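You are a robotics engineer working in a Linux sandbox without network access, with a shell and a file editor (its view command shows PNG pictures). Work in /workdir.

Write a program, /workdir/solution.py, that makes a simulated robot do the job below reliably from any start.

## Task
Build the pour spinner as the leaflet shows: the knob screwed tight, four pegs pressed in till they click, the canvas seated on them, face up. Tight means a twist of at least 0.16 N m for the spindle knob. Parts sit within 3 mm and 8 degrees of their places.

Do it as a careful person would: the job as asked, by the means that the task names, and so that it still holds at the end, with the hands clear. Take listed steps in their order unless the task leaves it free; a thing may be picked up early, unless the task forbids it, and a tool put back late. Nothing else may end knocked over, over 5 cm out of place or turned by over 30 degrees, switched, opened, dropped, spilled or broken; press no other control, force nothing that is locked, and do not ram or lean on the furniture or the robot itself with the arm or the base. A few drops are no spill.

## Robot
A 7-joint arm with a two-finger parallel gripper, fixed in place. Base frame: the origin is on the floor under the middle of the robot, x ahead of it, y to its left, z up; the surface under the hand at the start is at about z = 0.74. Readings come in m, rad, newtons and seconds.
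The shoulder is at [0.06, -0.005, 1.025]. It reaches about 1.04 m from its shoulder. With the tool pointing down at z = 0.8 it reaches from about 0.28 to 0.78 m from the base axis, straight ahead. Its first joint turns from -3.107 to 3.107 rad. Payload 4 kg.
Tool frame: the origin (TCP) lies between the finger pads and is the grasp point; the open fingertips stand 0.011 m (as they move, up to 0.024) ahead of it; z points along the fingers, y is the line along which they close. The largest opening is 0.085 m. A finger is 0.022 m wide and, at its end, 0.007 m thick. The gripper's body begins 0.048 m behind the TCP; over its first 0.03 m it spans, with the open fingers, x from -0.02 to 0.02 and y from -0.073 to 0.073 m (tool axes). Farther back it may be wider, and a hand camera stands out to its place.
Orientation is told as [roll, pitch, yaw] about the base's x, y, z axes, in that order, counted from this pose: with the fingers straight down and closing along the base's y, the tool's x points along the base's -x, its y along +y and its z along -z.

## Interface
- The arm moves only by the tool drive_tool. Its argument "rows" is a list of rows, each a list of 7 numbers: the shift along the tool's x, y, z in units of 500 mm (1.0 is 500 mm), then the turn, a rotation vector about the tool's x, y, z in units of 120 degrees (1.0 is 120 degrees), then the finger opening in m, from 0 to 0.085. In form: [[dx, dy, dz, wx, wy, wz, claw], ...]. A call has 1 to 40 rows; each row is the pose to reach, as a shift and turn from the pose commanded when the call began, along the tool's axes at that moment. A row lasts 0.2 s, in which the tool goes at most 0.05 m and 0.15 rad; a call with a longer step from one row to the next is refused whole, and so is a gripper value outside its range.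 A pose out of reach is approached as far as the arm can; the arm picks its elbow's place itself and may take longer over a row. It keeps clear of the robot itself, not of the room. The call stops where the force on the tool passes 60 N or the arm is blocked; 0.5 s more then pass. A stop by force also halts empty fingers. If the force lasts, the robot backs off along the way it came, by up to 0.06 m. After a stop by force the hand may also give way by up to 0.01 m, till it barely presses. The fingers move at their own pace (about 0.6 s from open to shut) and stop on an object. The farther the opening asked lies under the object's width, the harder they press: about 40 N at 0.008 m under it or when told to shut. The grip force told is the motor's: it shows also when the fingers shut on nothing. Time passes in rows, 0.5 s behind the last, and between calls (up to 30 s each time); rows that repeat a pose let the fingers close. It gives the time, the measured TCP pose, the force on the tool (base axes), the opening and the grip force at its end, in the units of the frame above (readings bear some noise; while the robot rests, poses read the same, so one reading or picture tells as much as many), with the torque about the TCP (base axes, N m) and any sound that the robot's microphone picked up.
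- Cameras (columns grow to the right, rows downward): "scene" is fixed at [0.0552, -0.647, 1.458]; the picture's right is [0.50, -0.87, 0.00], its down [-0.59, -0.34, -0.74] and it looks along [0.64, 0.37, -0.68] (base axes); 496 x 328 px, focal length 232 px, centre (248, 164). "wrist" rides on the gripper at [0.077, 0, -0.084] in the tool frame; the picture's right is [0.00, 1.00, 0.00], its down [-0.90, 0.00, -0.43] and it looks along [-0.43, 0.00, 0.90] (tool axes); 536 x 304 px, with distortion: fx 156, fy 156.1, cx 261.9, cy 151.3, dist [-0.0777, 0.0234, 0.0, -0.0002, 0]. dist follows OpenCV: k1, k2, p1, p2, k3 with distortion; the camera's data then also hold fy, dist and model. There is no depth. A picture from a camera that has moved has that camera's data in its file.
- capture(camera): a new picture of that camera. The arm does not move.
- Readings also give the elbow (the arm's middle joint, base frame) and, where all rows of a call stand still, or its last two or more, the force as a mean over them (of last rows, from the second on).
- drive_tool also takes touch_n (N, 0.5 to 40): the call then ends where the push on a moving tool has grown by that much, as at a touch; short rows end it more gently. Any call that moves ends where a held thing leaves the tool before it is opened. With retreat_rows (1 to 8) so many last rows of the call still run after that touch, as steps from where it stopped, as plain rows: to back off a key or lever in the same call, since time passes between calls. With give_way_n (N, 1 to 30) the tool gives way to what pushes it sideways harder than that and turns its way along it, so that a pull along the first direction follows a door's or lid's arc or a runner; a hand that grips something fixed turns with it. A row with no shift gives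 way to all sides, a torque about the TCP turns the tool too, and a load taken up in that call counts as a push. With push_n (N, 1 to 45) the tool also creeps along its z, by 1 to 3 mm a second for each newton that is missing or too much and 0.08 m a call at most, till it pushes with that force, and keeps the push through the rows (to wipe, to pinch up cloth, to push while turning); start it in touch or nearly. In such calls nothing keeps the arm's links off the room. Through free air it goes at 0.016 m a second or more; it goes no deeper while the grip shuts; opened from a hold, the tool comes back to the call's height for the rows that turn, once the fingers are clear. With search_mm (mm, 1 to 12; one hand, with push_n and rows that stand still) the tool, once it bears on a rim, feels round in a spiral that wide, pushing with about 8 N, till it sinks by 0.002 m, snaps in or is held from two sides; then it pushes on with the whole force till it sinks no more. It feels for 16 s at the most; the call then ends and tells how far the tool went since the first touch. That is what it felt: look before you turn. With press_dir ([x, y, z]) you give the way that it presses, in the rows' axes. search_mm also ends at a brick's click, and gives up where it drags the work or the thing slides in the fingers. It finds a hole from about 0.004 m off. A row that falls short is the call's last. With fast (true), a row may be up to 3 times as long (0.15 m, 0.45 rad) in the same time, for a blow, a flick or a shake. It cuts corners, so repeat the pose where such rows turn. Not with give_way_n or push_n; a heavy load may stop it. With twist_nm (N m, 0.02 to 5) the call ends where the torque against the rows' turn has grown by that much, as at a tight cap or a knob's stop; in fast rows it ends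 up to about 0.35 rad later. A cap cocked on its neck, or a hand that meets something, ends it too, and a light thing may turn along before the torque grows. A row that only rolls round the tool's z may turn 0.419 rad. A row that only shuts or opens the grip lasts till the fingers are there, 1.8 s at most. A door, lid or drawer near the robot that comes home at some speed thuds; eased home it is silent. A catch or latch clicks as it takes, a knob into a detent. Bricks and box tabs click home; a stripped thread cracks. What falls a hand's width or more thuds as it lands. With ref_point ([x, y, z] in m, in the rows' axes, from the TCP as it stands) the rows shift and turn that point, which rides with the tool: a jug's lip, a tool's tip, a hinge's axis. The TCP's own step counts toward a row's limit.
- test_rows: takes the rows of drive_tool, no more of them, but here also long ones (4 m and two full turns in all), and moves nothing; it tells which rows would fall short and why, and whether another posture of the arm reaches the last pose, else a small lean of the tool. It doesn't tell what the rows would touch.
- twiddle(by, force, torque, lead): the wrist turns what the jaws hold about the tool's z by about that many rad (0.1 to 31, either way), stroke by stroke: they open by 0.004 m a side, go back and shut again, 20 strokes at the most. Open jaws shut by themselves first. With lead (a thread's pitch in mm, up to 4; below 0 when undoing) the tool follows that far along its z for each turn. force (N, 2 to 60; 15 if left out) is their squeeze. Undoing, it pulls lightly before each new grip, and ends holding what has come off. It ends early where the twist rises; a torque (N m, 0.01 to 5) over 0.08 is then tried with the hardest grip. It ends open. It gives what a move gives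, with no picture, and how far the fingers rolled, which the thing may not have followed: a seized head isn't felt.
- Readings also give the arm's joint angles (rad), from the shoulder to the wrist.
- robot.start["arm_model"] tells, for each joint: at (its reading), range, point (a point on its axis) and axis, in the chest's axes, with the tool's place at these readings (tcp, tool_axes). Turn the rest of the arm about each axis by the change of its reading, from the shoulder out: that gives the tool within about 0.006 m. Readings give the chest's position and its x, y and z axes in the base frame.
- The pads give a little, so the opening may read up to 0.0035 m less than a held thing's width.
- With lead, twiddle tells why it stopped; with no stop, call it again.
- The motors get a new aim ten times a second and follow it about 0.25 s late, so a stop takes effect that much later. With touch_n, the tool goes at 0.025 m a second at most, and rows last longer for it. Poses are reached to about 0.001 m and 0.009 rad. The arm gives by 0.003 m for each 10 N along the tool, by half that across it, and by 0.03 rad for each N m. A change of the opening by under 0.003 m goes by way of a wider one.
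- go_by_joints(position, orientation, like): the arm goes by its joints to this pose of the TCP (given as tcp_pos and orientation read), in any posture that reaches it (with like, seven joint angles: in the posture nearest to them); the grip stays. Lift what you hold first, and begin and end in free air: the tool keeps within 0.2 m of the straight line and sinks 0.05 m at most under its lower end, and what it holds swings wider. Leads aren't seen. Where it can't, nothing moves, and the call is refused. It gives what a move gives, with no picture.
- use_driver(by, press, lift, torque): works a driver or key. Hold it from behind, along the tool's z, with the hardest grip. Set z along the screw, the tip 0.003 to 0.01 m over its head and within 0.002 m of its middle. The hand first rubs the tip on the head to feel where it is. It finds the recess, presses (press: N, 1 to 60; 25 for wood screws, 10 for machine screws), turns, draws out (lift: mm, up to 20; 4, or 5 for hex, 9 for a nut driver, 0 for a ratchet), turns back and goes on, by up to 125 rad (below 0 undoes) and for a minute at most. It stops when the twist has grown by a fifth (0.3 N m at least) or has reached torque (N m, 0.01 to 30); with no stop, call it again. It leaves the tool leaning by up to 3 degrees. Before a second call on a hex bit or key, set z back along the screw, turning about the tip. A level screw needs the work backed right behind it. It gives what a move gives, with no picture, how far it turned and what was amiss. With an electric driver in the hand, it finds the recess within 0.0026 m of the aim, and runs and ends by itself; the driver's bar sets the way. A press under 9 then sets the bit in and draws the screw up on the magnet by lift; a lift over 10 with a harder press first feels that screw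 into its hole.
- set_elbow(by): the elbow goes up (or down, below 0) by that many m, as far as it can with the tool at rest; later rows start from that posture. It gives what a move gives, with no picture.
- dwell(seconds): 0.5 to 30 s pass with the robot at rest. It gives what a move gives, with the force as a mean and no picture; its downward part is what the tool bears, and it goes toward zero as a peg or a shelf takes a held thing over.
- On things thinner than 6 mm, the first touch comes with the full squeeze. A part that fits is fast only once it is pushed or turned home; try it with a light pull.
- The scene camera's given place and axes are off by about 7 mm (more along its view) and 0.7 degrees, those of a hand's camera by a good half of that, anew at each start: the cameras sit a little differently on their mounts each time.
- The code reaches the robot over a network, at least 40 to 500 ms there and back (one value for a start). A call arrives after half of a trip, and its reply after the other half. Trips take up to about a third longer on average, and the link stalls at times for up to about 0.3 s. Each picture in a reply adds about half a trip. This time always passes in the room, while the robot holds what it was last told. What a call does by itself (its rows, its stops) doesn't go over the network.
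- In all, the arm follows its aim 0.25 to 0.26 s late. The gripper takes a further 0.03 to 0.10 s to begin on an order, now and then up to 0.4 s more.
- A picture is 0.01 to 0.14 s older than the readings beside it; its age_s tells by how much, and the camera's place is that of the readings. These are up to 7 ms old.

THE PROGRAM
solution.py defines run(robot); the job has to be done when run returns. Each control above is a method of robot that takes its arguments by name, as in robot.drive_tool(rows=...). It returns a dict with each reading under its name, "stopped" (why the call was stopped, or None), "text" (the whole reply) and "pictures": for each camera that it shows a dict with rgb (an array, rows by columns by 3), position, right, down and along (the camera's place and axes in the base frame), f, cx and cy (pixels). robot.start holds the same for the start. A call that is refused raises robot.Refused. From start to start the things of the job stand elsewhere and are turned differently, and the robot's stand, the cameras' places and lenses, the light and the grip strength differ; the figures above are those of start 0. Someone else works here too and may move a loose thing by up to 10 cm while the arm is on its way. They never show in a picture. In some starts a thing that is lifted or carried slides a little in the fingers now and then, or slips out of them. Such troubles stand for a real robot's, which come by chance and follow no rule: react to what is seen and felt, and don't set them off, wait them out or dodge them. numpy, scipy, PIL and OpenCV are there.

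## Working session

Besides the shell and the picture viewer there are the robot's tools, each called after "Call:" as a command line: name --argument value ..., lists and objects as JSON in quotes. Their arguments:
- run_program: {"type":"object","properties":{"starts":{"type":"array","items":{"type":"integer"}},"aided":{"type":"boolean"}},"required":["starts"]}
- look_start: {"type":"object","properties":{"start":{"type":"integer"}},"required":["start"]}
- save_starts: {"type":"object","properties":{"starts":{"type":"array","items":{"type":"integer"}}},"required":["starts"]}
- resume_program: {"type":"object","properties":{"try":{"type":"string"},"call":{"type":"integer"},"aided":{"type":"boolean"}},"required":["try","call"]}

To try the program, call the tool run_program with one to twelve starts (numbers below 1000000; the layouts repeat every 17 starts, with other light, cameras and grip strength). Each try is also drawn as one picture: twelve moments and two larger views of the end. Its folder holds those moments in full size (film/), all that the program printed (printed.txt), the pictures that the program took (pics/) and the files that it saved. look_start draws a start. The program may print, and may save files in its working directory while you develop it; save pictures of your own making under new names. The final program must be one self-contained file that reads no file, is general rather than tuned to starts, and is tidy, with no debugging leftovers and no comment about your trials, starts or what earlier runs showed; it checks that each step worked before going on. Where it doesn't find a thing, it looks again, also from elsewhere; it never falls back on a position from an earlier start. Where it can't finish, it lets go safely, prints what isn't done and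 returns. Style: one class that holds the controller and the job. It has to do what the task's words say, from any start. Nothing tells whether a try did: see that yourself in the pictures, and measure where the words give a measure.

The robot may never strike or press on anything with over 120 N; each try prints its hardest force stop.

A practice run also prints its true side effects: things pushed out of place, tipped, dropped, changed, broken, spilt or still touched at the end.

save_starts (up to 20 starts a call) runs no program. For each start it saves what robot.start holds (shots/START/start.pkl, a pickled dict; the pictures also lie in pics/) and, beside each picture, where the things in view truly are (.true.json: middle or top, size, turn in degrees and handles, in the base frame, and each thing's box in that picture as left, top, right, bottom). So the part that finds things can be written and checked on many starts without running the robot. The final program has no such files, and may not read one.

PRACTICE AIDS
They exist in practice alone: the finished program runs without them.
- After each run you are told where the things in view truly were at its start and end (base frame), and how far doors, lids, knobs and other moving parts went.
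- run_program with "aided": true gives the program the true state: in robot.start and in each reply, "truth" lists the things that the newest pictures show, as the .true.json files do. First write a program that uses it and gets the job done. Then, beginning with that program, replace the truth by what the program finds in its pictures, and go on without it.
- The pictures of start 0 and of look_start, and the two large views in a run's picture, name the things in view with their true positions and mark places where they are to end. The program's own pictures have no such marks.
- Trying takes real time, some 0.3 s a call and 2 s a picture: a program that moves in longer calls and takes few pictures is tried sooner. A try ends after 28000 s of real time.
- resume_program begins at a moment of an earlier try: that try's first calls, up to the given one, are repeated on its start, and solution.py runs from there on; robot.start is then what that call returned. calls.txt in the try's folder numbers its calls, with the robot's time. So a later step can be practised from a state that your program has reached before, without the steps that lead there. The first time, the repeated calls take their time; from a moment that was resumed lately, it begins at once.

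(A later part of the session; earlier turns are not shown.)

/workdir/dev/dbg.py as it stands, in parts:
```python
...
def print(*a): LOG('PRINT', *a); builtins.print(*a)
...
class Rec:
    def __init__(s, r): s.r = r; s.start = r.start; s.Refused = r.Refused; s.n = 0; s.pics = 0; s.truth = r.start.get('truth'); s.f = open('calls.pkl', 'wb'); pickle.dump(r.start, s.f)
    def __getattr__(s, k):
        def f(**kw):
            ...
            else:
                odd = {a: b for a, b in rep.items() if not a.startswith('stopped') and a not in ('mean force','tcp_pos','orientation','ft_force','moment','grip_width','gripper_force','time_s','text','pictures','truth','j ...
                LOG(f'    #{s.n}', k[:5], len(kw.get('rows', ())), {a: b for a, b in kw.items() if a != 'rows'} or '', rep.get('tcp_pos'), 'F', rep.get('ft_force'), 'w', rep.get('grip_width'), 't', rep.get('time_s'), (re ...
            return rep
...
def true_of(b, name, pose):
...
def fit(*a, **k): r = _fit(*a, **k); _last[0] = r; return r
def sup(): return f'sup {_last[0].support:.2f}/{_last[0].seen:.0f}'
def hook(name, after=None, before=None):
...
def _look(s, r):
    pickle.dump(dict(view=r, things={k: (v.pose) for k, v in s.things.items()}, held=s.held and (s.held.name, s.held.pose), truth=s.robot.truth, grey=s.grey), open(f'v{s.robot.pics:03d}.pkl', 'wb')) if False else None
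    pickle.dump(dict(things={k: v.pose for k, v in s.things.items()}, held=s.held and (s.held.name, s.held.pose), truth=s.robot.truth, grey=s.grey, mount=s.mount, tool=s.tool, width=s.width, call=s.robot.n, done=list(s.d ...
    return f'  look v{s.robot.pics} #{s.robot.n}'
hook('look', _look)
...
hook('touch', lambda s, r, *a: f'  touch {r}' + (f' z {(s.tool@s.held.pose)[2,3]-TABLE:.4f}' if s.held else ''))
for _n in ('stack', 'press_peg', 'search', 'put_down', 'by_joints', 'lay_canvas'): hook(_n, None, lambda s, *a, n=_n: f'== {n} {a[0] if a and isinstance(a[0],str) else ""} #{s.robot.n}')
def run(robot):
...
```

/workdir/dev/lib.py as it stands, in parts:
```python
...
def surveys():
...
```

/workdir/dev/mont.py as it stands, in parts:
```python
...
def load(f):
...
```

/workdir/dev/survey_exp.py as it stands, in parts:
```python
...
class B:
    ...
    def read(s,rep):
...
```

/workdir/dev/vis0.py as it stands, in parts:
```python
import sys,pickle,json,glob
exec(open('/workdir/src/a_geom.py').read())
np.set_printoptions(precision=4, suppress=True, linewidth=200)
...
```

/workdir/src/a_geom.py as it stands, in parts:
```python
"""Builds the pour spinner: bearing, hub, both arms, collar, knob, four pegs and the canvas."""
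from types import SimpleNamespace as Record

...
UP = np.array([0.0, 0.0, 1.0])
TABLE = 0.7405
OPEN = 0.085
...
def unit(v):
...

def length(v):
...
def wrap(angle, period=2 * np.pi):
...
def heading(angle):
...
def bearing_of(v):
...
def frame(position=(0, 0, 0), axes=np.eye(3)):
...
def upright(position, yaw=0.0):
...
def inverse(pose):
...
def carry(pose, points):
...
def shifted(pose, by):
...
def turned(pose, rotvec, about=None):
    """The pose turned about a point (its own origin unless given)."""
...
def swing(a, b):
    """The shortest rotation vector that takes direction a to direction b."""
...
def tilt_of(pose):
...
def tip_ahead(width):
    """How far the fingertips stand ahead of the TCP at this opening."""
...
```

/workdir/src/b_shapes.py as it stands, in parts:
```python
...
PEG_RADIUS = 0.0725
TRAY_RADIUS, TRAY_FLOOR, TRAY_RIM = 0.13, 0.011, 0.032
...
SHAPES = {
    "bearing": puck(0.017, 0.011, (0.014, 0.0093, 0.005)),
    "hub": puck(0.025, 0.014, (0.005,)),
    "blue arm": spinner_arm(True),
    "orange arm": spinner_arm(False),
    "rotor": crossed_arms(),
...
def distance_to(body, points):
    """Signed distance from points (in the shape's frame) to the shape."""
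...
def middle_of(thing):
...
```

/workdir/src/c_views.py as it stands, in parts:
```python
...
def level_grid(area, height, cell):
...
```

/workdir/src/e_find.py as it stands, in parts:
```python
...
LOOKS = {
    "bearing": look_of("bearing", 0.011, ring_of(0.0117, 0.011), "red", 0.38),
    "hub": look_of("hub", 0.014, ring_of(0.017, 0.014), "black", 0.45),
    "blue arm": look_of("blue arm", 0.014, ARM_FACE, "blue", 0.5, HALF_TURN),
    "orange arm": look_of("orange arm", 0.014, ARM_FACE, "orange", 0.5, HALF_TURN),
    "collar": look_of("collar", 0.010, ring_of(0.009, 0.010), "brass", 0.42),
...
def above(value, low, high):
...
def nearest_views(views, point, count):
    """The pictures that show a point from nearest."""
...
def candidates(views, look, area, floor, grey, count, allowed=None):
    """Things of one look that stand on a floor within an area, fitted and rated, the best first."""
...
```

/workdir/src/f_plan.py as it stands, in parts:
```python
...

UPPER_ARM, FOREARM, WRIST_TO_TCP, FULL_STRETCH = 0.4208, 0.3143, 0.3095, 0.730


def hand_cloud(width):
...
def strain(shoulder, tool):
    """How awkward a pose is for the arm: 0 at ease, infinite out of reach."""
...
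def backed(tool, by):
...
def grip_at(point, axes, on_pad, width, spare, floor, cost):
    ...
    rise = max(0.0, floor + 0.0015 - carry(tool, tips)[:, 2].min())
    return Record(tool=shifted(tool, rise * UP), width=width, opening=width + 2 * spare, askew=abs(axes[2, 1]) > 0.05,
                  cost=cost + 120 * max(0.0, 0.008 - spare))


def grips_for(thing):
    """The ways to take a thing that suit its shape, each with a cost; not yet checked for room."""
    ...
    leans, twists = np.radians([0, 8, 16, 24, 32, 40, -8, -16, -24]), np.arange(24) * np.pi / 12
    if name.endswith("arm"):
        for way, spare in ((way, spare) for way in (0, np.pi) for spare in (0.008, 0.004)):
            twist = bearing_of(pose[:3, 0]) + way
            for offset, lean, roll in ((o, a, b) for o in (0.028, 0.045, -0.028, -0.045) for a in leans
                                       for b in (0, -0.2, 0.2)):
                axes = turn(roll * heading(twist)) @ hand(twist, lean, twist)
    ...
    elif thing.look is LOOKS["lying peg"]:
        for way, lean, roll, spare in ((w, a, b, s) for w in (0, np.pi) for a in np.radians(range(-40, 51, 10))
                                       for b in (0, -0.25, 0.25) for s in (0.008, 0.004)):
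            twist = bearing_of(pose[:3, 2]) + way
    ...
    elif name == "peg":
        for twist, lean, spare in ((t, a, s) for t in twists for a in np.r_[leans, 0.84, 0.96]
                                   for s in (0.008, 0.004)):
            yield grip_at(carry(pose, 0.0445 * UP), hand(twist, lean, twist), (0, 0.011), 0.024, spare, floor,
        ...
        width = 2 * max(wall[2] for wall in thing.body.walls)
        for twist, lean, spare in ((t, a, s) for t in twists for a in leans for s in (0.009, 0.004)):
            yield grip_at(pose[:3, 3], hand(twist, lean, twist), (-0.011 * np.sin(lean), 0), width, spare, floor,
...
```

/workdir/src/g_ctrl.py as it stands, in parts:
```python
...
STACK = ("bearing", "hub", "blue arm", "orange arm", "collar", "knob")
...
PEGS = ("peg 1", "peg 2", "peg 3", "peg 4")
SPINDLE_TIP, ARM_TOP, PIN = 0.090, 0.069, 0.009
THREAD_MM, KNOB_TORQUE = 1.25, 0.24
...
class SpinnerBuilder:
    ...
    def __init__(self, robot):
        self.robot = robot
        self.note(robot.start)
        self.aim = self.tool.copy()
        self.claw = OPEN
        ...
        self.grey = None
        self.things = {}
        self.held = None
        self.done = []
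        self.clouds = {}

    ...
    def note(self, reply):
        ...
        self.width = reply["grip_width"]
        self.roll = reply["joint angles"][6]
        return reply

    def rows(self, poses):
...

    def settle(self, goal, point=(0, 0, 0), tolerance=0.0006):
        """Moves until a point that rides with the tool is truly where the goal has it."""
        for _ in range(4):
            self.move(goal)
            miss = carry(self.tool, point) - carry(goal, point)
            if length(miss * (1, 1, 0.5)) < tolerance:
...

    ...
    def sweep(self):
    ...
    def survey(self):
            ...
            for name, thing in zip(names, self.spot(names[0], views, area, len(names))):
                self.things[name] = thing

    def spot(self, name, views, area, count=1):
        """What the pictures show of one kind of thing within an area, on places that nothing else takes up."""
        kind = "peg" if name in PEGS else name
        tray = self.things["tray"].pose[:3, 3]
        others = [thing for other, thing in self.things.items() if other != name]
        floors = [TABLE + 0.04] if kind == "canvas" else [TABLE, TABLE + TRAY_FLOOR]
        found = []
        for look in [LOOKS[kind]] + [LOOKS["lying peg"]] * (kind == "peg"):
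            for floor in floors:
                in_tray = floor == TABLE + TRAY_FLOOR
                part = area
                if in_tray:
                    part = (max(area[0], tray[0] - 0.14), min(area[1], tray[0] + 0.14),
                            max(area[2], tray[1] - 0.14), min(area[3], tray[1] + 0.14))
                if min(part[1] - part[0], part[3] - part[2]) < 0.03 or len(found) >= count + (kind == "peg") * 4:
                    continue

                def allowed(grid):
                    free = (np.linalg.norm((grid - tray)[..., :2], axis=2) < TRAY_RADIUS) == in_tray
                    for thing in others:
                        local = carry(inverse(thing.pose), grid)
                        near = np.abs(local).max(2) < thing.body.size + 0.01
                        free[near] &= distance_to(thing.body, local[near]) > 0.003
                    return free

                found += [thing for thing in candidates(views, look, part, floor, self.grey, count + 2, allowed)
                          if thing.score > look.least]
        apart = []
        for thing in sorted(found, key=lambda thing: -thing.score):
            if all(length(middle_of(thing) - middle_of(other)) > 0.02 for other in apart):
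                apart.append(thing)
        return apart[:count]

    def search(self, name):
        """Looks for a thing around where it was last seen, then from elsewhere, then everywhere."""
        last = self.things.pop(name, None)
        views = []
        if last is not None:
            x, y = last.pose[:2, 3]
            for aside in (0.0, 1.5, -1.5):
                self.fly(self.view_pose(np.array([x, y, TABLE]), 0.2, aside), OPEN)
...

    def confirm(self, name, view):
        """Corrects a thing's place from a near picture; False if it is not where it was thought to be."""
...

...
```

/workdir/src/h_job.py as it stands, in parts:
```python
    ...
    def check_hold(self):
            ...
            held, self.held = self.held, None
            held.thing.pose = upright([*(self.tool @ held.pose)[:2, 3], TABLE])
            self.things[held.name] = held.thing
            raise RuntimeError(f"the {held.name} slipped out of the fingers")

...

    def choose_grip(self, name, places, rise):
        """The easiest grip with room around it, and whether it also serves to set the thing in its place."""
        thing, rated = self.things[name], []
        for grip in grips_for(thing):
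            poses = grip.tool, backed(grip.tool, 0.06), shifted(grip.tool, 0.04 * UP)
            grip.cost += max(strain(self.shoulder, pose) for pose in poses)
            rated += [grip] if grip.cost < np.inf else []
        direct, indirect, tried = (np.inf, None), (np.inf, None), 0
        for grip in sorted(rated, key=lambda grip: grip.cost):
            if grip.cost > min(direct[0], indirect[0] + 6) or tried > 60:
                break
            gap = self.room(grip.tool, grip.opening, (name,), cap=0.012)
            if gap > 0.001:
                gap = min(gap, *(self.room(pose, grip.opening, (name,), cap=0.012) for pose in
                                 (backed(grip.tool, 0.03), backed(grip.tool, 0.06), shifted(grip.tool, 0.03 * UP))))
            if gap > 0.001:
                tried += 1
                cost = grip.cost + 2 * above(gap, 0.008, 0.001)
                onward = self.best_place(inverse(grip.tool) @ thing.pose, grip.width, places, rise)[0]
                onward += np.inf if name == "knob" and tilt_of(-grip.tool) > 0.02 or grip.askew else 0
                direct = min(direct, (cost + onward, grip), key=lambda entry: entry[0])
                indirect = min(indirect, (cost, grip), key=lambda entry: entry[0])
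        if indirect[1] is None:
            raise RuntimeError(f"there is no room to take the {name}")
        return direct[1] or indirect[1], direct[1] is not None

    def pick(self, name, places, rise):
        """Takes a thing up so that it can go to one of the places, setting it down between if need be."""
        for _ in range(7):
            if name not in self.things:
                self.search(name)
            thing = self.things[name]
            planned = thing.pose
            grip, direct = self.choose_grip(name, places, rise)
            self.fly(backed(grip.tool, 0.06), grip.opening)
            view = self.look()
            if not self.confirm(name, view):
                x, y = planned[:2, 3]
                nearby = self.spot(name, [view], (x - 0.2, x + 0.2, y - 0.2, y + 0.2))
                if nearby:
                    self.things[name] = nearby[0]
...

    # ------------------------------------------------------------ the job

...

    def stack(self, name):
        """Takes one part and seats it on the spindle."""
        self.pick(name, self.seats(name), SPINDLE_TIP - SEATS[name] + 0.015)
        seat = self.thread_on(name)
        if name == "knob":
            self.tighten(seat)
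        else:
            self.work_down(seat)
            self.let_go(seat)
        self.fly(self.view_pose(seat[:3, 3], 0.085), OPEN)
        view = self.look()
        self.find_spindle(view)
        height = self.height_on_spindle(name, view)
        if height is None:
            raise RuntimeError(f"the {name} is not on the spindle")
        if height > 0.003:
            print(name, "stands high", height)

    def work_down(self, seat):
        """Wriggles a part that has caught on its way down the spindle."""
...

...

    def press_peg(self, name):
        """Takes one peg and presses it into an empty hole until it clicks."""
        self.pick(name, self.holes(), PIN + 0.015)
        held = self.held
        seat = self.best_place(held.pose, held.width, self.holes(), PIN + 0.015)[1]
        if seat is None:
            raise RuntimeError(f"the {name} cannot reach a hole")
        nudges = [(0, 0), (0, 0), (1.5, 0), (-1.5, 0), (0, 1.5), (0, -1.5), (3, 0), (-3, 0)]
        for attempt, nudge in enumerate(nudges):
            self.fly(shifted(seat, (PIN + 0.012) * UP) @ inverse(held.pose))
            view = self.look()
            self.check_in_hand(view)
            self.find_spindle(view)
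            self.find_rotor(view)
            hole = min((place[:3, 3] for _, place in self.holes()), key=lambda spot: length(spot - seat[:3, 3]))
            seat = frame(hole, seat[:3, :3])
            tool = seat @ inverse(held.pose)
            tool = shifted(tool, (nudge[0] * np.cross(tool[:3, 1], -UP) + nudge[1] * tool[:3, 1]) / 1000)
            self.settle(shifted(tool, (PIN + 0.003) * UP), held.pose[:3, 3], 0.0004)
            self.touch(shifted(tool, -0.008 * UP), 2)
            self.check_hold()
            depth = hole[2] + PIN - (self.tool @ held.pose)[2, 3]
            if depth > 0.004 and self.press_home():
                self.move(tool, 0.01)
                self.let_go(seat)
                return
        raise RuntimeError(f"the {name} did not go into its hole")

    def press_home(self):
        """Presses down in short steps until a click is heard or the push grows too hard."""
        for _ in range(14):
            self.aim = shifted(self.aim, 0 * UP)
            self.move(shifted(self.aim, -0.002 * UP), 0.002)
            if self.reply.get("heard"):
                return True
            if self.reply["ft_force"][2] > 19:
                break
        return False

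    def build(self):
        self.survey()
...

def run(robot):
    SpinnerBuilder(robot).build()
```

View /workdir/v/a.png

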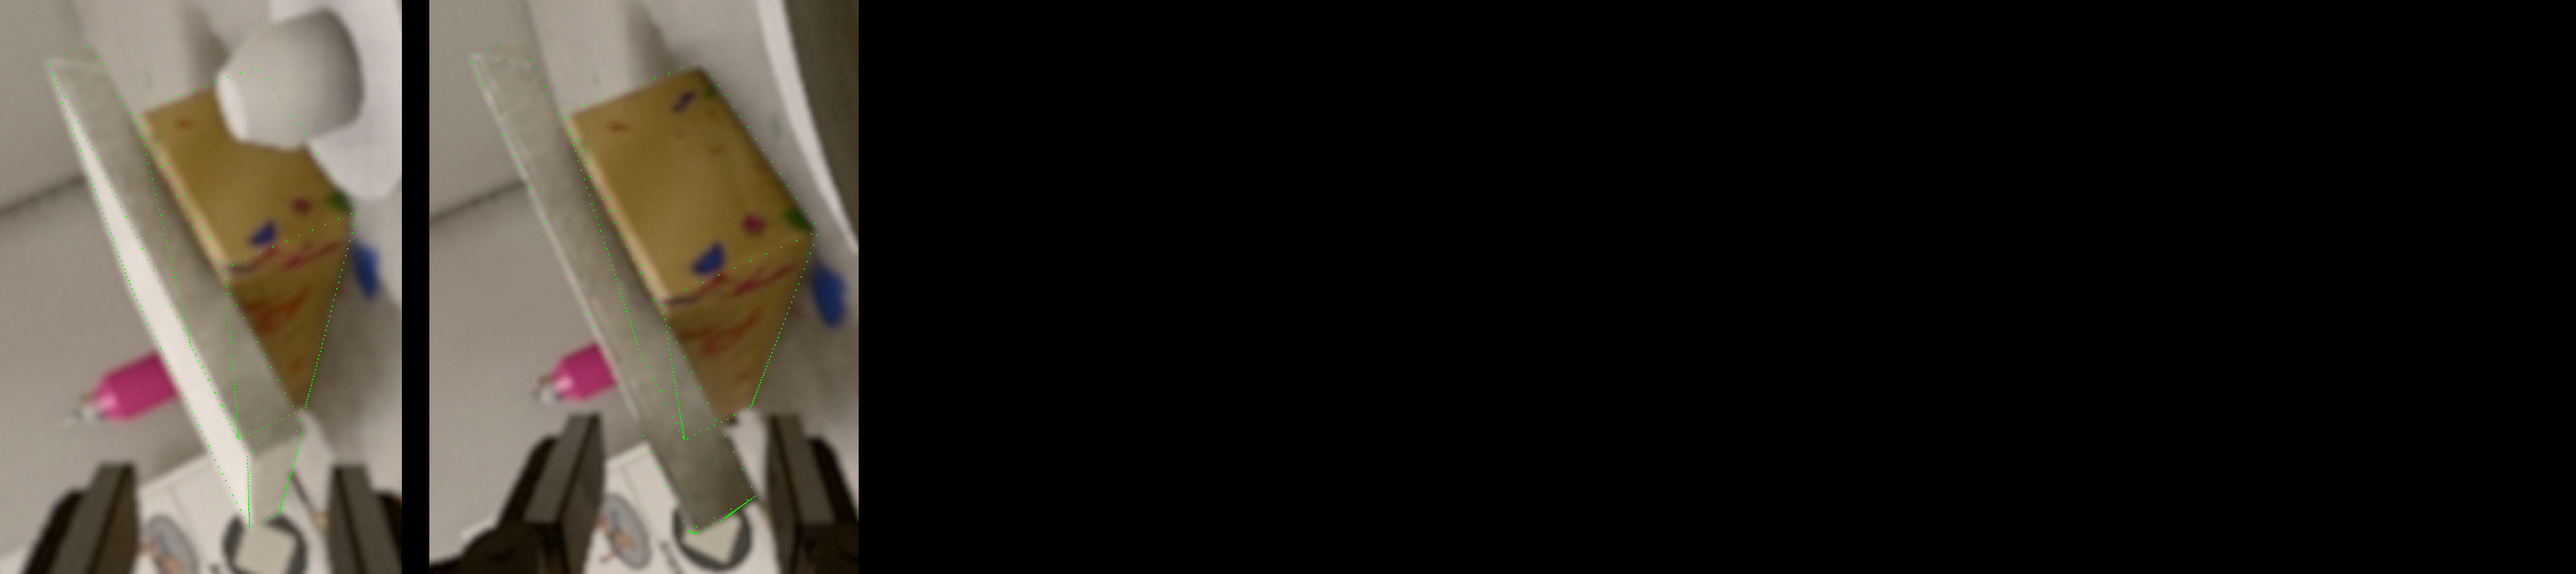

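```bash
cd /workdir && cp -r src src_v1 && python - <<'E'
import re
# ---------------- f_plan
s=open('src/f_plan.py').read()
s=s.replace('''    return Record(tool=shifted(tool, rise * UP), width=width, opening=width + 2 * spare, askew=abs(axes[2, 1]) > 0.05,
                  cost=cost + 120 * max(0.0, 0.008 - spare))
''','''    tool = shifted(tool, rise * UP)
    return Record(entry=tool, tool=tool, width=width, opening=width + 2 * spare, askew=abs(axes[2, 1]) > 0.05,
                  carried=np.eye(4), cost=cost + 120 * max(0.0, 0.008 - spare))


def corner_grip(canvas, slant, side, slope, tipping):
    """A pinch on the canvas's corner at (-x, +y), from a bearing `slant` right of its x axis.

    Low over the table the hand enters at a `slope`; its lower finger then tips the canvas up about
    the far edge of its rest until it lies parallel with the pads. `carried` is that motion.
    """
    ahead, across, edge = heading(-slant), side * heading(-slant - np.pi / 2), np.array([1.0, 0, 0])
    tip = np.array([-0.075, 0.075, 0.008]) + CORNER_DEPTH * heading(-np.pi / 4)
    level = frame(tip - tip_ahead(0.016) * ahead, np.array([across, np.cross(ahead, across), ahead]).T)
    opening = (0.016 + 0.023 * np.sin(slope)) / np.cos(slope) + (0.009 if slope else 0.014)
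    under = (opening - 0.016) / 2 - (0.004 if slope else 0.007)
    entry = shifted(level, under * UP + (tip_ahead(0.016) - tip_ahead(opening)) * ahead)
    entry = turned(entry, slope * edge, np.array([0, 0.075, 0]))
    tipped = canvas @ turned(np.eye(4), tipping * edge, np.array([0, -0.03, 0]))
    pushed = frame((0.003 if slope else 0.001) * ahead)
    return Record(entry=canvas @ entry, tool=tipped @ level, width=0.013, opening=opening, askew=False,
                  carried=tipped @ pushed @ inverse(canvas),
                  cost=5 * tipping + slope + 2 * abs(slant - np.pi / 4))
''')
s=s.replace('''    if name.endswith("arm"):
        for way, spare''','''    if name == "canvas":
        for slant, side in product(np.radians([30, 38, 45, 52, 60]), (1, -1)):
            for corner in np.arange(4) * np.pi / 2:
                yield corner_grip(pose @ upright((0, 0, 0), corner), slant, side, 0, 0)
            for slope, tipping in product(np.radians([25, 30, 35, 45]), np.radians([12, 16, 20, 24, 28])):
                near_left = pose @ upright((0, 0, 0), -np.pi / 2 * round(bearing_of(pose[:3, 0]) / (np.pi / 2)))
                yield corner_grip(near_left, slant, side, slope, tipping)
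    elif name.endswith("arm"):
        for way, spare''')
s=s.replace("for way, spare in ((way, spare) for way in (0, np.pi) for spare in (0.008, 0.004)):","for way, spare in product((0, np.pi), (0.008, 0.004)):")
s=s.replace('''            for offset, lean, roll in ((o, a, b) for o in (0.028, 0.045, -0.028, -0.045) for a in leans
                                       for b in (0, -0.2, 0.2)):''','''            for offset, lean, roll in product((0.028, 0.045, -0.028, -0.045), leans, (0, -0.2, 0.2)):''')
s=s.replace('''        for way, lean, roll, spare in ((w, a, b, s) for w in (0, np.pi) for a in np.radians(range(-40, 51, 10))
                                       for b in (0, -0.25, 0.25) for s in (0.008, 0.004)):''','''        for way, lean, roll, spare in product((0, np.pi), np.radians(range(-40, 51, 10)), (0, -0.25, 0.25),
                                              (0.008, 0.004)):''')
s=s.replace('''        for twist, lean, spare in ((t, a, s) for t in twists for a in np.r_[leans, 0.84, 0.96]
                                   for s in (0.008, 0.004)):''','''        for twist, lean, spare in product(twists, np.r_[leans, 0.84, 0.96], (0.008, 0.004)):''')
s=s.replace("for twist, lean, spare in ((t, a, s) for t in twists for a in leans for s in (0.009, 0.004)):","for twist, lean, spare in product(twists, leans, (0.009, 0.004)):")
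s=s.replace("UPPER_ARM, FOREARM, WRIST_TO_TCP, FULL_STRETCH = 0.4208, 0.3143, 0.3095, 0.730\n","UPPER_ARM, FOREARM, WRIST_TO_TCP, FULL_STRETCH = 0.4208, 0.3143, 0.3095, 0.730\nCORNER_DEPTH = 0.021  # any deeper, the lower finger would meet the peg under that corner\n")
open('src/f_plan.py','w').write(s)
s=open('src/a_geom.py').read()
s=s.replace("from types import","from itertools import product\nfrom types import")
open('src/a_geom.py','w').write(s)

# ---------------- g_ctrl
s=open('src/g_ctrl.py').read()
s=s.replace('''SPINDLE_TIP, ARM_TOP, PIN = 0.090, 0.069, 0.009''','''SPINDLE_TIP, ARM_TOP, PIN, CANVAS_SEAT, REST_TOP = 0.090, 0.069, 0.009, 0.105, 0.04''')
s=s.replace('''        self.robot = robot
''','''        self.robot = robot
        self.clicks = 0
''')
s=s.replace('''        self.things = {}
''','''        self.things = {}
        self.last_seen = {}
''')
s=s.replace('''        self.roll = reply["joint angles"][6]
''','''        self.roll = reply["joint angles"][6]
        self.clicks += any(sound in str(reply.get("heard")) for sound in ("snap", "click"))
''')
s=s.replace('''                self.things[name] = thing

    def spot''','''                self.things[name] = thing
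        if "canvas" in self.things:
            canvas = self.things["canvas"].pose
            rest = upright(canvas[:3, 3] - REST_TOP * UP, wrap(bearing_of(canvas[:3, 0]), np.pi / 2))
            self.things["rest"] = Record(body=SHAPES["rest"], pose=rest)

    def floors(self, kind):
        """What a thing may be lying on: each floor's height, and the thing within whose bounds it is."""
        if kind == "canvas":
            return [(REST_TOP, None)] + [(CANVAS_SEAT + 0.005, "tray")] * (PEGS[-1] in self.done)
        floors = [(0.0, None), (TRAY_FLOOR, "tray")]
        if self.last_seen:
            floors += [(SEATS.get(kind, ARM_TOP - 0.005), "tray"), (0.016, "rack"), (REST_TOP + 0.016, "canvas")]
            floors += [(ARM_TOP, "tray")] * ("blue arm" in self.done)
        return [(height, base) for height, base in floors if base is None or base in self.things]

    def spot''')
a=s.index('    def spot('); b=s.index('    def confirm(')
s=s[:a]+'''    def spot(self, name, views, area, count=1):
        """What the pictures show of one kind of thing within an area, on places that nothing else takes up."""
        kind = "peg" if name in PEGS else name
        tray = self.things["tray"].pose[:3, 3]
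        others = [thing for other, thing in self.things.items() if other != name]
        found = []
        for (height, base), look in product(self.floors(kind), [LOOKS[kind]] + [LOOKS["lying peg"]] * (kind == "peg")):
            part = area
            if base is not None:
                x, y = self.things[base].pose[:2, 3]
                part = max(area[0], x - 0.14), min(area[1], x + 0.14), max(area[2], y - 0.14), min(area[3], y + 0.14)
            if min(part[1] - part[0], part[3] - part[2]) < 0.03:
                continue

            def allowed(grid):
                free = (np.linalg.norm((grid - tray)[..., :2], axis=2) < TRAY_RADIUS) == (base == "tray")
                if base in ("rack", "canvas"):
                    below = carry(inverse(self.things[base].pose), grid) * (1, 1, 0) + 0.01 * UP
                    free &= distance_to(self.things[base].body, below) < 0
                for thing in others if height <= TRAY_FLOOR or kind == "peg" else ():
                    local = carry(inverse(thing.pose), grid)
                    near = np.abs(local).max(2) < thing.body.size + 0.01
                    free[near] &= distance_to(thing.body, local[near]) > 0.003
                return free

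            found += [thing for thing in candidates(views, look, part, TABLE + height, self.grey, count + 2, allowed)
                      if thing.score > look.least]
        apart = []
        for thing in sorted(found, key=lambda thing: -thing.score):
            if all(length(middle_of(thing) - middle_of(other)) > 0.02 for other in apart):
                apart.append(thing)
        return [self.in_rack(thing, views) for thing in apart[:count]]

    def in_rack(self, thing, views):
        """Measures anew a peg that stands in the rack, whose holes hold it above the table."""
        rack = self.things.get("rack")
        if rack is not None and thing.look is LOOKS["peg"]:
            foot = np.array([*thing.pose[:2, 3], TABLE + 0.016 - PIN])
            if distance_to(rack.body, carry(inverse(rack.pose), foot)) < 0:
                thing.pose = fit(nearest_views(views, foot, 5) or views, thing.body, upright(foot),
                                 (0.003, 0.003, 0, 0, 0, 0)).pose
        return thing

    def search(self, name):
        """Looks for a thing around where it was last seen, then from elsewhere, then everywhere."""
        if name in self.things:
            self.last_seen[name] = self.things.pop(name).pose[:3, 3]
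        views = []
        if name in self.last_seen:
            x, y = self.last_seen[name][:2]
            for aside in (0.0, 1.5, -1.5):
                self.fly(self.view_pose(np.array([x, y, TABLE]), 0.2, aside), OPEN)
                views.append(self.look())
                for thing in self.spot(name, views, (x - 0.22, x + 0.22, y - 0.22, y + 0.22)) * (len(views) > 1):
                    self.things[name] = thing
                    return
        for thing in self.spot(name, views + self.sweep(), self.work_area()):
            self.things[name] = thing
            return
        raise RuntimeError(f"the {name} is nowhere to be seen")

'''+s[b:]
open('src/g_ctrl.py','w').write(s)

# ---------------- h_job
s=open('src/h_job.py').read()
s=s.replace('''            held.thing.pose = upright([*(self.tool @ held.pose)[:2, 3], TABLE])
            self.things[held.name] = held.thing
''','''            self.last_seen[held.name] = (self.tool @ held.pose)[:3, 3]
''')
a=s.index('    def choose_grip('); b=s.index('    # ------------------------------------------------------------ the job')
s=s[:a]+'''    def choose_grip(self, name, places, rise):
        """The easiest grip with room around it, and whether it also serves to set the thing in its place."""
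        thing, rated = self.things[name], []
        for grip in grips_for(thing):
            grip.poses = (grip.tool, grip.entry, backed(grip.entry, 0.03), backed(grip.entry, 0.06),
                          shifted(grip.tool, 0.035 * UP))
            grip.cost += max(strain(self.shoulder, grip.poses[k]) for k in (0, 3, 4))
            rated += [grip] if grip.cost < np.inf else []
        direct, indirect, tried = (np.inf, None), (np.inf, None), 0
        for grip in sorted(rated, key=lambda grip: grip.cost):
            if grip.cost > min(direct[0], indirect[0] + 6) or tried > 60:
                break
            gap = np.inf
            for pose in grip.poses:
                gap = min(gap, self.room(pose, grip.opening, (name,), cap=0.012)) if gap > 0.0005 else gap
            if gap > 0.0005:
                tried += 1
                cost = grip.cost + 2 * above(gap, 0.008, 0.001)
                onward = self.best_place(inverse(grip.tool) @ grip.carried @ thing.pose, grip.width, places, rise)[0]
                onward += np.inf if name == "knob" and tilt_of(-grip.tool) > 0.02 or grip.askew else 0
                direct = min(direct, (cost + onward, grip), key=lambda entry: entry[0])
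                indirect = min(indirect, (cost, grip), key=lambda entry: entry[0])
        if indirect[1] is None:
            raise RuntimeError(f"there is no room to take the {name}")
        return direct[1] or indirect[1], direct[1] is not None

    def pick(self, name, places, rise):
        """Takes a thing up so that it can go to one of the places, setting it down between if need be."""
        for _ in range(8):
            if name not in self.things:
                self.search(name)
            thing = self.things[name]
            planned = thing.pose
            grip, direct = self.choose_grip(name, places, rise)
            if name == "canvas":
                self.fly(self.view_pose(carry(planned, (-0.02, 0.02, 0.016)), 0.11), OPEN)
            else:
                self.fly(backed(grip.entry, 0.06), grip.opening)
            view = self.look()
            if not self.confirm(name, view):
                x, y = planned[:2, 3]
                nearby = self.spot(name, [view], (x - 0.2, x + 0.2, y - 0.2, y + 0.2))
                if nearby:
                    self.things[name] = nearby[0]
                else:
                    self.search(name)
            elif self.grasp(name, grip, thing.pose @ inverse(planned)):
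                if direct:
                    return
                self.put_down()
        raise RuntimeError(f"the {name} could not be taken up")

    def grasp(self, name, grip, correction):
        """Closes the fingers on a thing and lifts it; False if it was not between them."""
        thing, entry, tool = self.things[name], correction @ grip.entry, correction @ grip.tool
        if name == "canvas":
            self.fly(backed(entry, 0.05), grip.opening)
        self.settle(backed(entry, 0.025))
        if not self.touch(entry, 4) or length((self.tool - entry)[:3, 3]) < 0.002:
            self.settle(tool, tolerance=0.001, pace=0.01)
            self.set_claw(0)
            if abs(self.width - grip.width) < 0.005:
                in_hand = inverse(self.tool) @ correction @ grip.carried @ inverse(correction) @ thing.pose
                if name != "canvas":
                    long_axis = in_hand[:3, 2 if name in PEGS else 0]
                    if len(thing.look.yaws) > 1:
                        in_hand = turned(in_hand, swing(long_axis, unit(long_axis * (1, 0, 1))))
                    in_hand[1, 3] = 0
                self.held = Record(name=name, thing=self.things.pop(name), pose=in_hand, width=self.width)
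                over_spindle = length((thing.pose - self.things["tray"].pose)[:2, 3]) < 0.01
                lift = max(0.04, (TABLE + SPINDLE_TIP + 0.01 - thing.pose[2, 3]) * over_spindle)
                self.move(shifted(self.aim, lift * UP), 0.02)
                self.check_hold()
                return True
            self.set_claw(grip.opening)
            self.move(entry, 0.01)
        self.move(backed(self.aim, 0.05), 0.02)
        return False

    def let_go(self, pose):
        """Opens the fingers on a thing that now rests at the pose, and draws back."""
        held, self.held = self.held, None
        held.thing.pose, held.thing.floor = pose, pose[2, 3]
        self.things[held.name] = held.thing
        self.set_claw(held.width + (0.02 if held.name == "canvas" else 0.012))
        self.move(self.within_reach(backed(self.aim, 0.05)), 0.02)

    def put_down(self):
        """Sets the held thing on a free spot of the table where it is easy to take again."""
        held, tray = self.held, self.things["tray"].pose[:3, 3]
        spots = []
        for spot in level_grid((tray[0] - 0.27, tray[0] - 0.04, tray[1] - 0.1, tray[1] + 0.45), TABLE, 0.03).reshape(-1, 3):
            outward = bearing_of(spot - self.shoulder)
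            for yaw in (outward + np.pi, outward):
                pose = held.thing.look.pose(spot, yaw)
                if not held.name.endswith("arm"):
                    spins = [pose @ upright((0, 0, 0), spin) for spin in np.arange(72) * np.pi / 36]
                    pose = min(spins, key=lambda spun: strain(self.shoulder, spun @ inverse(held.pose))
                               + 5 * abs((spun @ inverse(held.pose))[2, 1]) + (spun @ inverse(held.pose))[2, 2])
                points = carry(pose, held.thing.body.points[::4])
                gap = min(distance_to(thing.body, carry(inverse(thing.pose), points)).min() for thing in self.things.values())
                spots.append((8 * above(gap, 0.07, 0.01) + length(spot - tray) + 3 * (yaw == outward), pose))
        place = self.best_place(held.pose, held.width, spots, 0.04)[1]
        if place is None:
            raise RuntimeError(f"there is no free spot to set the {held.name} down")
        tool = place @ inverse(held.pose)
        self.fly(shifted(tool, 0.02 * UP))
        self.touch(shifted(tool, -0.006 * UP), 3)
        self.check_hold()
        self.let_go(place)
        held.thing.floor = TABLE

'''+s[b:]
a=s.index('    def stack('); b=s.index('    def work_down(')
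s=s[:a]+'''    def stack(self, name):
        """Takes one part and seats it on the spindle."""
        self.pick(name, self.seats(name), SPINDLE_TIP - SEATS[name] + 0.015)
        seat = self.thread_on(name)
        if name == "knob":
            self.tighten(seat)
        else:
            self.work_down(seat)
            self.let_go(seat)
        self.fly(self.view_pose(seat[:3, 3], 0.085), OPEN)
        view = self.look()
        self.find_spindle(view)
        height = self.height_on_spindle(name, view)
        if height is None or height > 0.005:
            raise RuntimeError(f"the {name} is not down on the spindle")

'''+s[b:]
a=s.index('    def press_peg(')
s=s[:a]+'''    def press_peg(self, name):
        """Takes one peg and presses it into an empty hole until it clicks."""
        self.pick(name, self.holes(), PIN + 0.015)
        held = self.held
        seat = self.best_place(held.pose, held.width, self.holes(), PIN + 0.015)[1]
        if seat is None:
            raise RuntimeError(f"the {name} cannot reach a hole")
        for nudge in ((0, 0), (0, 0), (1.5, 0), (-1.5, 0), (0, 1.5), (0, -1.5), (3, 0), (-3, 0)):
            self.fly(shifted(seat, (PIN + 0.012) * UP) @ inverse(held.pose))
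            view = self.look()
            self.check_in_hand(view)
            self.find_spindle(view)
            self.find_rotor(view)
            hole = min((place[:3, 3] for _, place in self.holes()), key=lambda spot: length(spot - seat[:3, 3]))
            seat = frame(hole, seat[:3, :3])
            tool = seat @ inverse(held.pose)
            tool = shifted(tool, (nudge[0] * np.cross(tool[:3, 1], -UP) + nudge[1] * tool[:3, 1]) / 1000)
            self.settle(shifted(tool, (PIN + 0.003) * UP), held.pose[:3, 3], 0.0004)
            clicks = self.clicks
            self.touch(shifted(tool, -0.008 * UP), 2)
            while self.clicks == clicks and self.reply["ft_force"][2] < 19 and self.aim[2, 3] > tool[2, 3] - 0.03:
                self.move(shifted(self.aim, -0.002 * UP), 0.002)
                self.check_hold()
                if self.reply["stopped"] or self.tool[2, 3] < tool[2, 3] - 0.012:
                    break
            if self.clicks > clicks:
                self.move(tool, 0.01)
                self.let_go(seat)
                return
        raise RuntimeError(f"the {name} did not go into its hole")

    def canvas_seats(self):
        """The (cost, pose) places of the canvas: its diagonals lie along the arms."""
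        centre = self.things["tray"].pose[:3, 3] + CANVAS_SEAT * UP
        yaw = bearing_of(self.things["blue arm"].pose[:3, 0]) + np.pi / 4
        return [(0, upright(centre, yaw + k * np.pi / 2)) for k in range(4)]

    def lay_canvas(self, name):
        """Takes the canvas by a corner and lowers its frame over the pegs."""
        if name not in self.things or self.things[name].pose[2, 3] < TABLE + ARM_TOP:
            self.fly(self.view_pose(self.things["tray"].pose[:3, 3] + ARM_TOP * UP, 0.1), OPEN)
            view = self.look()
            self.find_spindle(view)
            self.find_rotor(view)
        self.pick(name, self.canvas_seats(), 0.03)
        held = self.held
        seat = self.best_place(held.pose, held.width, self.canvas_seats(), 0.03)[1]
        if seat is None:
            raise RuntimeError("the canvas cannot reach the pegs")
        tool = seat @ inverse(held.pose)
        self.fly(shifted(tool, 0.03 * UP))
        self.look()
        self.settle(shifted(tool, 0.015 * UP), held.pose[:3, 3])
        self.touch(tool, 3)
        self.check_hold()
        self.let_go(seat)
        if not self.canvas_seated(seat):
            raise RuntimeError("the canvas is not down on the pegs")

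    def canvas_seated(self, seat):
        """Looks whether the canvas lies level, in the middle and at the height of the pegs' flanges."""
        canvas = self.things["canvas"]
        self.fly(self.view_pose(carry(seat, 0.016 * UP), 0.1), OPEN)
        view = self.look()
        fits = [fit([view], canvas.body, shifted(seat, z * UP), (0.005, 0.005, 0.005, 0.05, 0.05, 0.05),
                    reaches=(12, 8, 5, 3, 2, 1.5, 1.5)) for z in (0, 0.008)]
        best = max(fits, key=lambda result: result.support)
        canvas.pose = best.pose
        off = (best.pose - seat)[:3, 3]
        return best.support > 0.5 and length(off[:2]) < 0.003 and abs(off[2]) < 0.003 and tilt_of(best.pose) < 0.03

    def assemble(self):
        """Fits the parts in the leaflet's order, trying each several times."""
        steps_left = [(name, self.stack) for name in STACK] + [(name, self.press_peg) for name in PEGS]
        for name, step in (steps_left + [("canvas", self.lay_canvas)])[len(self.done):]:
            for attempt in range(5):
                try:
                    if self.held is not None:
                        self.put_down()
                    step(name)
                    self.done.append(name)
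                    break
                except RuntimeError as trouble:
                    print(f"{trouble}; trying again")
            else:
                raise RuntimeError(f"the {name} could not be fitted")

    def build(self):
        try:
            self.survey()
            self.assemble()
        except RuntimeError as trouble:
            print(trouble)
        self.move(self.within_reach(shifted(self.aim, 0.08 * UP)))


def run(robot):
    SpinnerBuilder(robot).build()
'''
open('src/h_job.py','w').write(s)
s=open('src/g_ctrl.py').read()
s=s.replace('''tolerance=0.0006):''','''tolerance=0.0006, pace=0.045):''').replace('''            self.move(goal)
            miss''','''            self.move(goal, pace)
            miss''')
open('src/g_ctrl.py','w').write(s)
s=open('dev/dbg.py').read()
s=s.replace("for _n in ('stack'","hook('canvas_seated', lambda s, r, seat: f'  seated {r} {sup()} off {((s.things[\"canvas\"].pose-seat)[:3,3]*1000).round(1)} ' + true_of(s, 'canvas', s.things['canvas'].pose))\nfor _n in ('stack'")
s=s.replace("s.held.name, s.held.pose), truth=s.robot.truth, grey=s.grey), open(f'v{s.robot.pics:03d}.pkl', 'wb')) if False else None","s.held.name, s.held.pose)) if False else None")
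s=re.sub(r"    pickle.dump\(dict\(view=r.*\n","",s)
s=s.replace("return f'  look v{s.robot.pics} #{s.robot.n}'","return f'  look v{s.robot.pics} #{s.robot.n}' + (' ' + true_of(s, 'canvas', s.tool @ s.held.pose) if s.held and s.held.name == 'canvas' else '')")
s=s.replace("'F', rep.get('ft_force'),","'F', rep.get('ft_force'), rep.get('moment') if 'touch_n' in kw or s.canvas else '',").replace("s.n = 0;","s.n = 0; s.canvas = False;")
s=s.replace("def run(robot):","_lc = SpinnerBuilder.lay_canvas\ndef lay_canvas(s, n): s.robot.canvas = True; return _lc(s, n)\nSpinnerBuilder.lay_canvas = lay_canvas\ndef run(robot):")
s=s.replace("'time_s','text'","'stops so far','time_s','text'")
open('dev/dbg.py','w').write(s)
E
dev/mk; cat > /tmp/p1.py <<'E'
exec(open('/workdir/dev/lib.py').read())
D=pickle.load(open('/workdir/dev/surveys.pkl','rb'))
for n,d in D.items():
    T={}
    for p in d['pics']:
        for t in p.get('truth') or []: T.setdefault(t['name'],t)
    b=SpinnerBuilder.__new__(SpinnerBuilder); b.clouds={}; b.shoulder=np.array([0.06,-0.005,1.025])
    def P(k,z): t=T[k]; return upright([*t['centre'][:2],z],np.radians(t['yaw']+90))
    out=[]; t0=time.time()
    for yaw in (90,105,120,135,150,165):
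        R=upright(P('spinner base',TABLE+.055)[:3,3],np.radians(yaw))
        b.things={'tray':Record(body=SHAPES['tray'],pose=P('spinner base',TABLE)),'blue arm':Record(body=SHAPES['rotor'],pose=R),
          'rack':Record(body=SHAPES['rack'],pose=P('peg rack',TABLE)),'rest':Record(body=SHAPES['rest'],pose=P('square canvas',TABLE)),
          'canvas':Record(body=SHAPES['canvas'],pose=P('square canvas',TABLE+.04),look=LOOKS['canvas'],floor=TABLE+.04)}
        for k in range(4): b.things[PEGS[k]]=Record(body=SHAPES['peg'],pose=upright(carry(R,PEG_RADIUS*heading(k*np.pi/2)+0.005*UP)))
        try:
            g,direct=b.choose_grip('canvas',b.canvas_seats(),0.03)
            ih=inverse(g.tool)@g.carried@b.things['canvas'].pose
            c,seat=b.best_place(ih,g.width,b.canvas_seats(),.03)
            gap=min(b.room(p,g.opening,('canvas',)) for p in g.poses)
            out.append(f"t{np.degrees(tilt_of(g.carried)):.0f} o{g.opening*1000:.0f} g{gap*1000:.0f} c{c:.1f} h{np.degrees(bearing_of((seat@inverse(ih))[:3,2])) if direct else 999:.0f} {'R' if np.cross(g.tool[:3,0],g.tool[:3,2])[2]>0 else 'L'}")
        except RuntimeError as e: out.append('none')
    print(n-102,' | '.join(out),f'{(time.time()-t0)/6:.1f}s')
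E
python /tmp/p1.py
```

```text
1547 solution.py
0 t12 o45 g8 c0.2 h-7 R | t12 o45 g8 c0.3 h8 R | t20 o45 g8 c0.1 h30 R | t12 o45 g7 c0.1 h38 R | t20 o45 g11 c0.8 h45 R | t20 o45 g7 c0.7 h-105 L 1.6s
1 t16 o45 g9 c0.1 h-90 L | t16 o45 g9 c0.2 h-75 L | t16 o45 g9 c0.1 h30 R | t16 o45 g10 c0.2 h38 R | t16 o45 g8 c0.8 h-105 L | t16 o45 g9 c0.3 h-105 L 1.2s
2 t12 o37 g8 c0.1 h-90 L | t12 o37 g8 c0.2 h-75 L | t12 o37 g8 c0.1 h30 R | t12 o37 g8 c0.2 h-45 L | t12 o37 g13 c0.4 h-45 L | t12 o41 g7 c0.2 h-8 R 1.1s
3 t16 o41 g10 c0.1 h-90 L | t16 o41 g10 c0.2 h-75 L | t16 o41 g10 c0.1 h30 R | t16 o41 g10 c0.2 h38 R | t16 o45 g10 c0.8 h-105 L | t12 o41 g7 c0.1 h-98 L 1.4s
4 t12 o45 g5 c0.1 h-97 L | t12 o45 g5 c0.2 h-82 L | t12 o45 g5 c0.2 h23 R | t12 o45 g5 c0.1 h38 R | t20 o45 g7 c0.8 h45 R | t16 o55 g3 c0.1 h-98 L 2.1s
5 t16 o45 g10 c0.1 h-75 L | t16 o45 g10 c0.1 h-75 L | t16 o45 g10 c0.2 h-60 L | t16 o45 g10 c0.3 h-45 L | t16 o45 g10 c0.1 h60 R | t16 o41 g9 c0.1 h60 R 1.2s
6 t12 o37 g8 c0.1 h-90 L | t12 o37 g8 c0.2 h-75 L | t12 o37 g8 c0.1 h30 R | t12 o37 g8 c0.2 h-45 L | t12 o37 g13 c0.4 h-45 L | t12 o41 g7 c0.4 h-8 L 0.9s
7 t12 o37 g8 c0.4 h-90 L | t12 o37 g8 c0.2 h-75 L | t12 o37 g8 c0.3 h-60 L | t12 o37 g8 c0.2 h45 R | t12 o37 g11 c0.1 h53 R | t12 o41 g9 c0.7 h60 R 1.0s
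8 t12 o37 g8 c0.1 h-90 L | t12 o37 g8 c0.2 h-75 L | t12 o37 g8 c0.1 h30 R | t12 o37 g11 c0.1 h38 R | t16 o37 g12 c0.8 h45 R | t12 o41 g7 c0.1 h-98 L 1.0s
9 t12 o37 g8 c0.1 h-90 L | t12 o37 g8 c0.2 h-75 L | t12 o37 g8 c0.2 h30 R | t12 o37 g8 c0.1 h45 R | t12 o41 g12 c0.1 h45 R | t12 o41 g7 c0.4 h-98 L 1.0s
10 t16 o45 g10 c0.1 h-75 L | t12 o37 g8 c0.1 h-75 L | t12 o37 g8 c0.2 h-60 L | t12 o37 g8 c0.2 h45 R | t12 o37 g8 c0.1 h60 R | t12 o55 g11 c0.5 h68 R 1.2s
11 t16 o55 g7 c0.1 h-90 L | t16 o55 g6 c0.2 h-75 L | t20 o55 g7 c0.1 h30 R | t16 o55 g6 c0.2 h38 R | t20 o55 g12 c2.1 h-45 L | t16 o55 g7 c0.3 h-105 L 1.7s
12 t16 o55 g6 c0.1 h-90 L | t20 o55 g9 c0.1 h-90 L | t16 o55 g8 c0.1 h23 R | t20 o55 g8 c0.1 h38 R | t24 o45 g7 c0.4 h-45 L | t16 o55 g6 c0.9 h-15 R 2.0s
13 t12 o41 g5 c0.1 h-90 L | t12 o45 g7 c0.1 h-90 L | t12 o45 g7 c0.2 h-75 L | t12 o45 g7 c0.2 h30 R | t12 o45 g7 c0.1 h45 R | t12 o41 g4 c0.1 h-90 L 2.2s
14 t16 o45 g8 c0.1 h-97 L | t20 o55 g17 c0.2 h-75 L | t16 o45 g8 c0.2 h23 R | t16 o45 g8 c0.1 h38 R | t24 o41 g9 c0.8 h45 R | t20 o55 g13 c0.1 h-98 L 1.7s
15 t12 o37 g8 c0.1 h-90 L | t12 o37 g8 c0.2 h-75 L | t12 o37 g8 c0.3 h-60 L | t12 o37 g8 c0.1 h45 R | t12 o37 g13 c0.1 h45 R | t12 o37 g8 c1.3 h-105 L 1.2s
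16 t20 o55 g6 c0.1 h-90 L | t20 o55 g8 c0.1 h-82 L | t24 o55 g8 c0.2 h23 R | t20 o55 g8 c0.1 h38 R | t20 o55 g7 c0.3 h53 R | t16 o55 g3 c2.4 h-98 L 2.1s
```

Call:
run_program --starts '[120,121,126,128]' --aided true

```text
start 120: the program ran to its end; ended at 1106 s after 654 calls; force stops 0; side effects: none; picture: runs/017_start120/film.png
truly, at the start (base frame, m): ball bearing middle [0.474, -0.147, 0.745], turned -57.0 degrees; hub disc middle [0.348, -0.086, 0.747], turned 93.0 degrees; brass collar middle [0.657, -0.133, 0.745], turned -20.0 degrees; blue spinner arm middle [0.611, -0.191, 0.747], turned -1.0 degrees; orange spinner arm middle [0.641, -0.011, 0.747], turned 80.0 degrees; square canvas middle [0.672, -0.743, 0.788], turned -97.0 degrees; canvas peg middle [0.393, -0.524, 0.767], turned 2.0 degrees; canvas peg middle [0.696, -0.623, 0.767], turned -118.0 degrees; canvas peg middle [0.338, -0.574, 0.767], turned -3.0 degrees; canvas peg middle [0.362, -0.431, 0.767], turned -117.0 degrees; spindle knob middle [0.717, -0.037, 0.749], turned 9.0 degrees; spinner base middle [0.621, -0.37, 0.785], turned -90.0 degrees
truly, at the end (base frame, m): blue spinner arm middle [0.62, -0.37, 0.802], turned -92.0 degrees; orange spinner arm middle [0.62, -0.37, 0.802], turned 0.0 degrees; square canvas middle [0.589, -0.386, 0.836], turned -118.0 degrees; canvas peg middle [0.692, -0.37, 0.828], turned 23.0 degrees; canvas peg middle [0.396, -0.402, 0.75], turned -150.0 degrees; canvas peg middle [0.623, -0.299, 0.828], turned -96.0 degrees; peg rack middle [0.606, -0.56, 0.748], turned -90.0 degrees; canvas rest middle [0.672, -0.743, 0.76], turned -97.0 degrees
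the bearing slipped out of the fingers; trying again
the peg 3 did not go into its hole; trying again
the canvas is not down on the pegs; trying again
the canvas is nowhere to be seen; trying again
the canvas is nowhere to be seen; trying again
the canvas is nowhere to be seen; trying again
the canvas is nowhere to be seen; trying again
the canvas could not be fitted

start 121: the program ran to its end; ended at 685 s after 353 calls; force stops 0; side effects: none; picture: runs/017_start121/film.png
truly, at the start (base frame, m): ball bearing middle [0.65, -0.036, 0.745], turned -69.0 degrees; hub disc middle [0.49, -0.119, 0.747], turned 169.0 degrees; brass collar middle [0.774, -0.036, 0.745], turned -5.0 degrees; blue spinner arm middle [0.626, -0.121, 0.747], turned 24.0 degrees; orange spinner arm middle [0.709, 0.178, 0.747], turned -119.0 degrees; square canvas middle [0.596, -0.685, 0.788], turned -103.0 degrees; canvas peg middle [0.438, -0.473, 0.767], turned 22.0 degrees; canvas peg middle [0.431, -0.289, 0.767], turned -28.0 degrees; canvas peg middle [0.479, -0.553, 0.767], turned -116.0 degrees; spindle knob middle [0.5, -0.032, 0.749], turned 26.0 degrees
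truly, at the end (base frame, m): hub disc middle [0.671, -0.32, 0.788], turned 153.0 degrees; brass collar middle [0.671, -0.321, 0.821], turned -56.0 degrees; blue spinner arm middle [0.672, -0.321, 0.802], turned -90.0 degrees; orange spinner arm middle [0.671, -0.321, 0.809], turned 176.0 degrees; square canvas middle [0.596, -0.685, 0.788], turned -103.0 degrees; canvas peg middle [0.715, -0.558, 0.767], turned -69.0 degrees; canvas peg middle [0.438, -0.473, 0.767], turned 22.0 degrees; canvas peg middle [0.431, -0.289, 0.767], turned -28.0 degrees; canvas peg middle [0.479, -0.553, 0.767], turned -116.0 degrees; spindle knob middle [0.5, -0.032, 0.749], turned 26.0 degrees; spinner base middle [0.671, -0.32, 0.785], turned -90.0 degrees; peg rack middle [0.656, -0.51, 0.748], turned -90.0 degrees; pour spinner leaflet middle [0.936, -0.333, 0.873], turned -90.0 degrees; canvas rest middle [0.596, -0.685, 0.76], turned -103.0 degrees
the collar is not down on the spindle; trying again
the collar is not down on the spindle; trying again
the collar is not down on the spindle; trying again
the collar is not down on the spindle; trying again
the collar is not down on the spindle; trying again
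the collar could not be fitted

start 126: the program ran to its end; ended at 621 s after 287 calls; force stops 0; side effects: none; picture: runs/017_start126/film.png
truly, at the start (base frame, m): ball bearing middle [0.891, 0.057, 0.745], turned -1.0 degrees; hub disc middle [0.443, 0.219, 0.747], turned -23.0 degrees; brass collar middle [0.539, 0.002, 0.745], turned 11.0 degrees; blue spinner arm middle [0.344, 0.123, 0.747], turned -107.0 degrees; orange spinner arm middle [0.552, 0.092, 0.747], turned -27.0 degrees; square canvas middle [0.639, -0.495, 0.788], turned -74.0 degrees; canvas peg middle [0.42, -0.295, 0.767], turned 78.0 degrees; canvas peg middle [0.438, -0.196, 0.767], turned -10.0 degrees; canvas peg middle [0.428, -0.241, 0.767], turned 1.0 degrees; canvas peg middle [0.377, -0.249, 0.767], turned 109.0 degrees; spindle knob middle [0.63, 0.293, 0.749], turned 32.0 degrees; spinner base middle [0.621, -0.17, 0.785], turned -90.0 degrees; peg rack middle [0.606, -0.36, 0.748], turned -90.0 degrees; canvas rest middle [0.639, -0.495, 0.76], turned -74.0 degrees; pour spinner leaflet middle [0.87, -0.276, 0.873], turned -91.0 degrees
truly, at the end (base frame, m): blue spinner arm middle [0.62, -0.17, 0.802], turned 90.0 degrees; orange spinner arm middle [0.62, -0.17, 0.802], turned 0.0 degrees; square canvas middle [0.62, -0.171, 0.854], turned -135.0 degrees; spinner base middle [0.621, -0.17, 0.785], turned -90.0 degrees; peg rack middle [0.606, -0.36, 0.748], turned -90.0 degrees; pour spinner leaflet middle [0.87, -0.276, 0.873], turned -91.0 degrees; canvas rest middle [0.639, -0.495, 0.76], turned -74.0 degrees

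start 128: the program ran to its end; ended at 640 s after 270 calls; force stops 0; side effects: none; picture: runs/017_start128/film.png
truly, at the start (base frame, m): ball bearing middle [0.394, -0.194, 0.745], turned -40.0 degrees; hub disc middle [0.571, 0.075, 0.747], turned -136.0 degrees; blue spinner arm middle [0.587, -0.095, 0.747], turned -3.0 degrees; orange spinner arm middle [0.385, 0.007, 0.747], turned 81.0 degrees; square canvas middle [0.598, -0.578, 0.788], turned -79.0 degrees; canvas peg middle [0.408, -0.544, 0.767], turned -18.0 degrees; canvas peg middle [0.448, -0.193, 0.767], turned 86.0 degrees; canvas peg middle [0.353, -0.39, 0.767], turned 64.0 degrees; canvas peg middle [0.729, -0.528, 0.767], turned -147.0 degrees; spindle knob middle [0.593, -0.003, 0.749], turned 165.0 degrees
truly, at the end (base frame, m): blue spinner arm middle [0.621, -0.27, 0.802], turned -90.0 degrees; orange spinner arm middle [0.621, -0.27, 0.802], turned 0.0 degrees; square canvas middle [0.62, -0.27, 0.854], turned -135.0 degrees; spinner base middle [0.621, -0.27, 0.785], turned -90.0 degrees; peg rack middle [0.606, -0.46, 0.748], turned -90.0 degrees; pour spinner leaflet middle [0.892, -0.332, 0.873], turned -91.0 degrees; canvas rest middle [0.598, -0.578, 0.76], turned -79.0 degrees
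```

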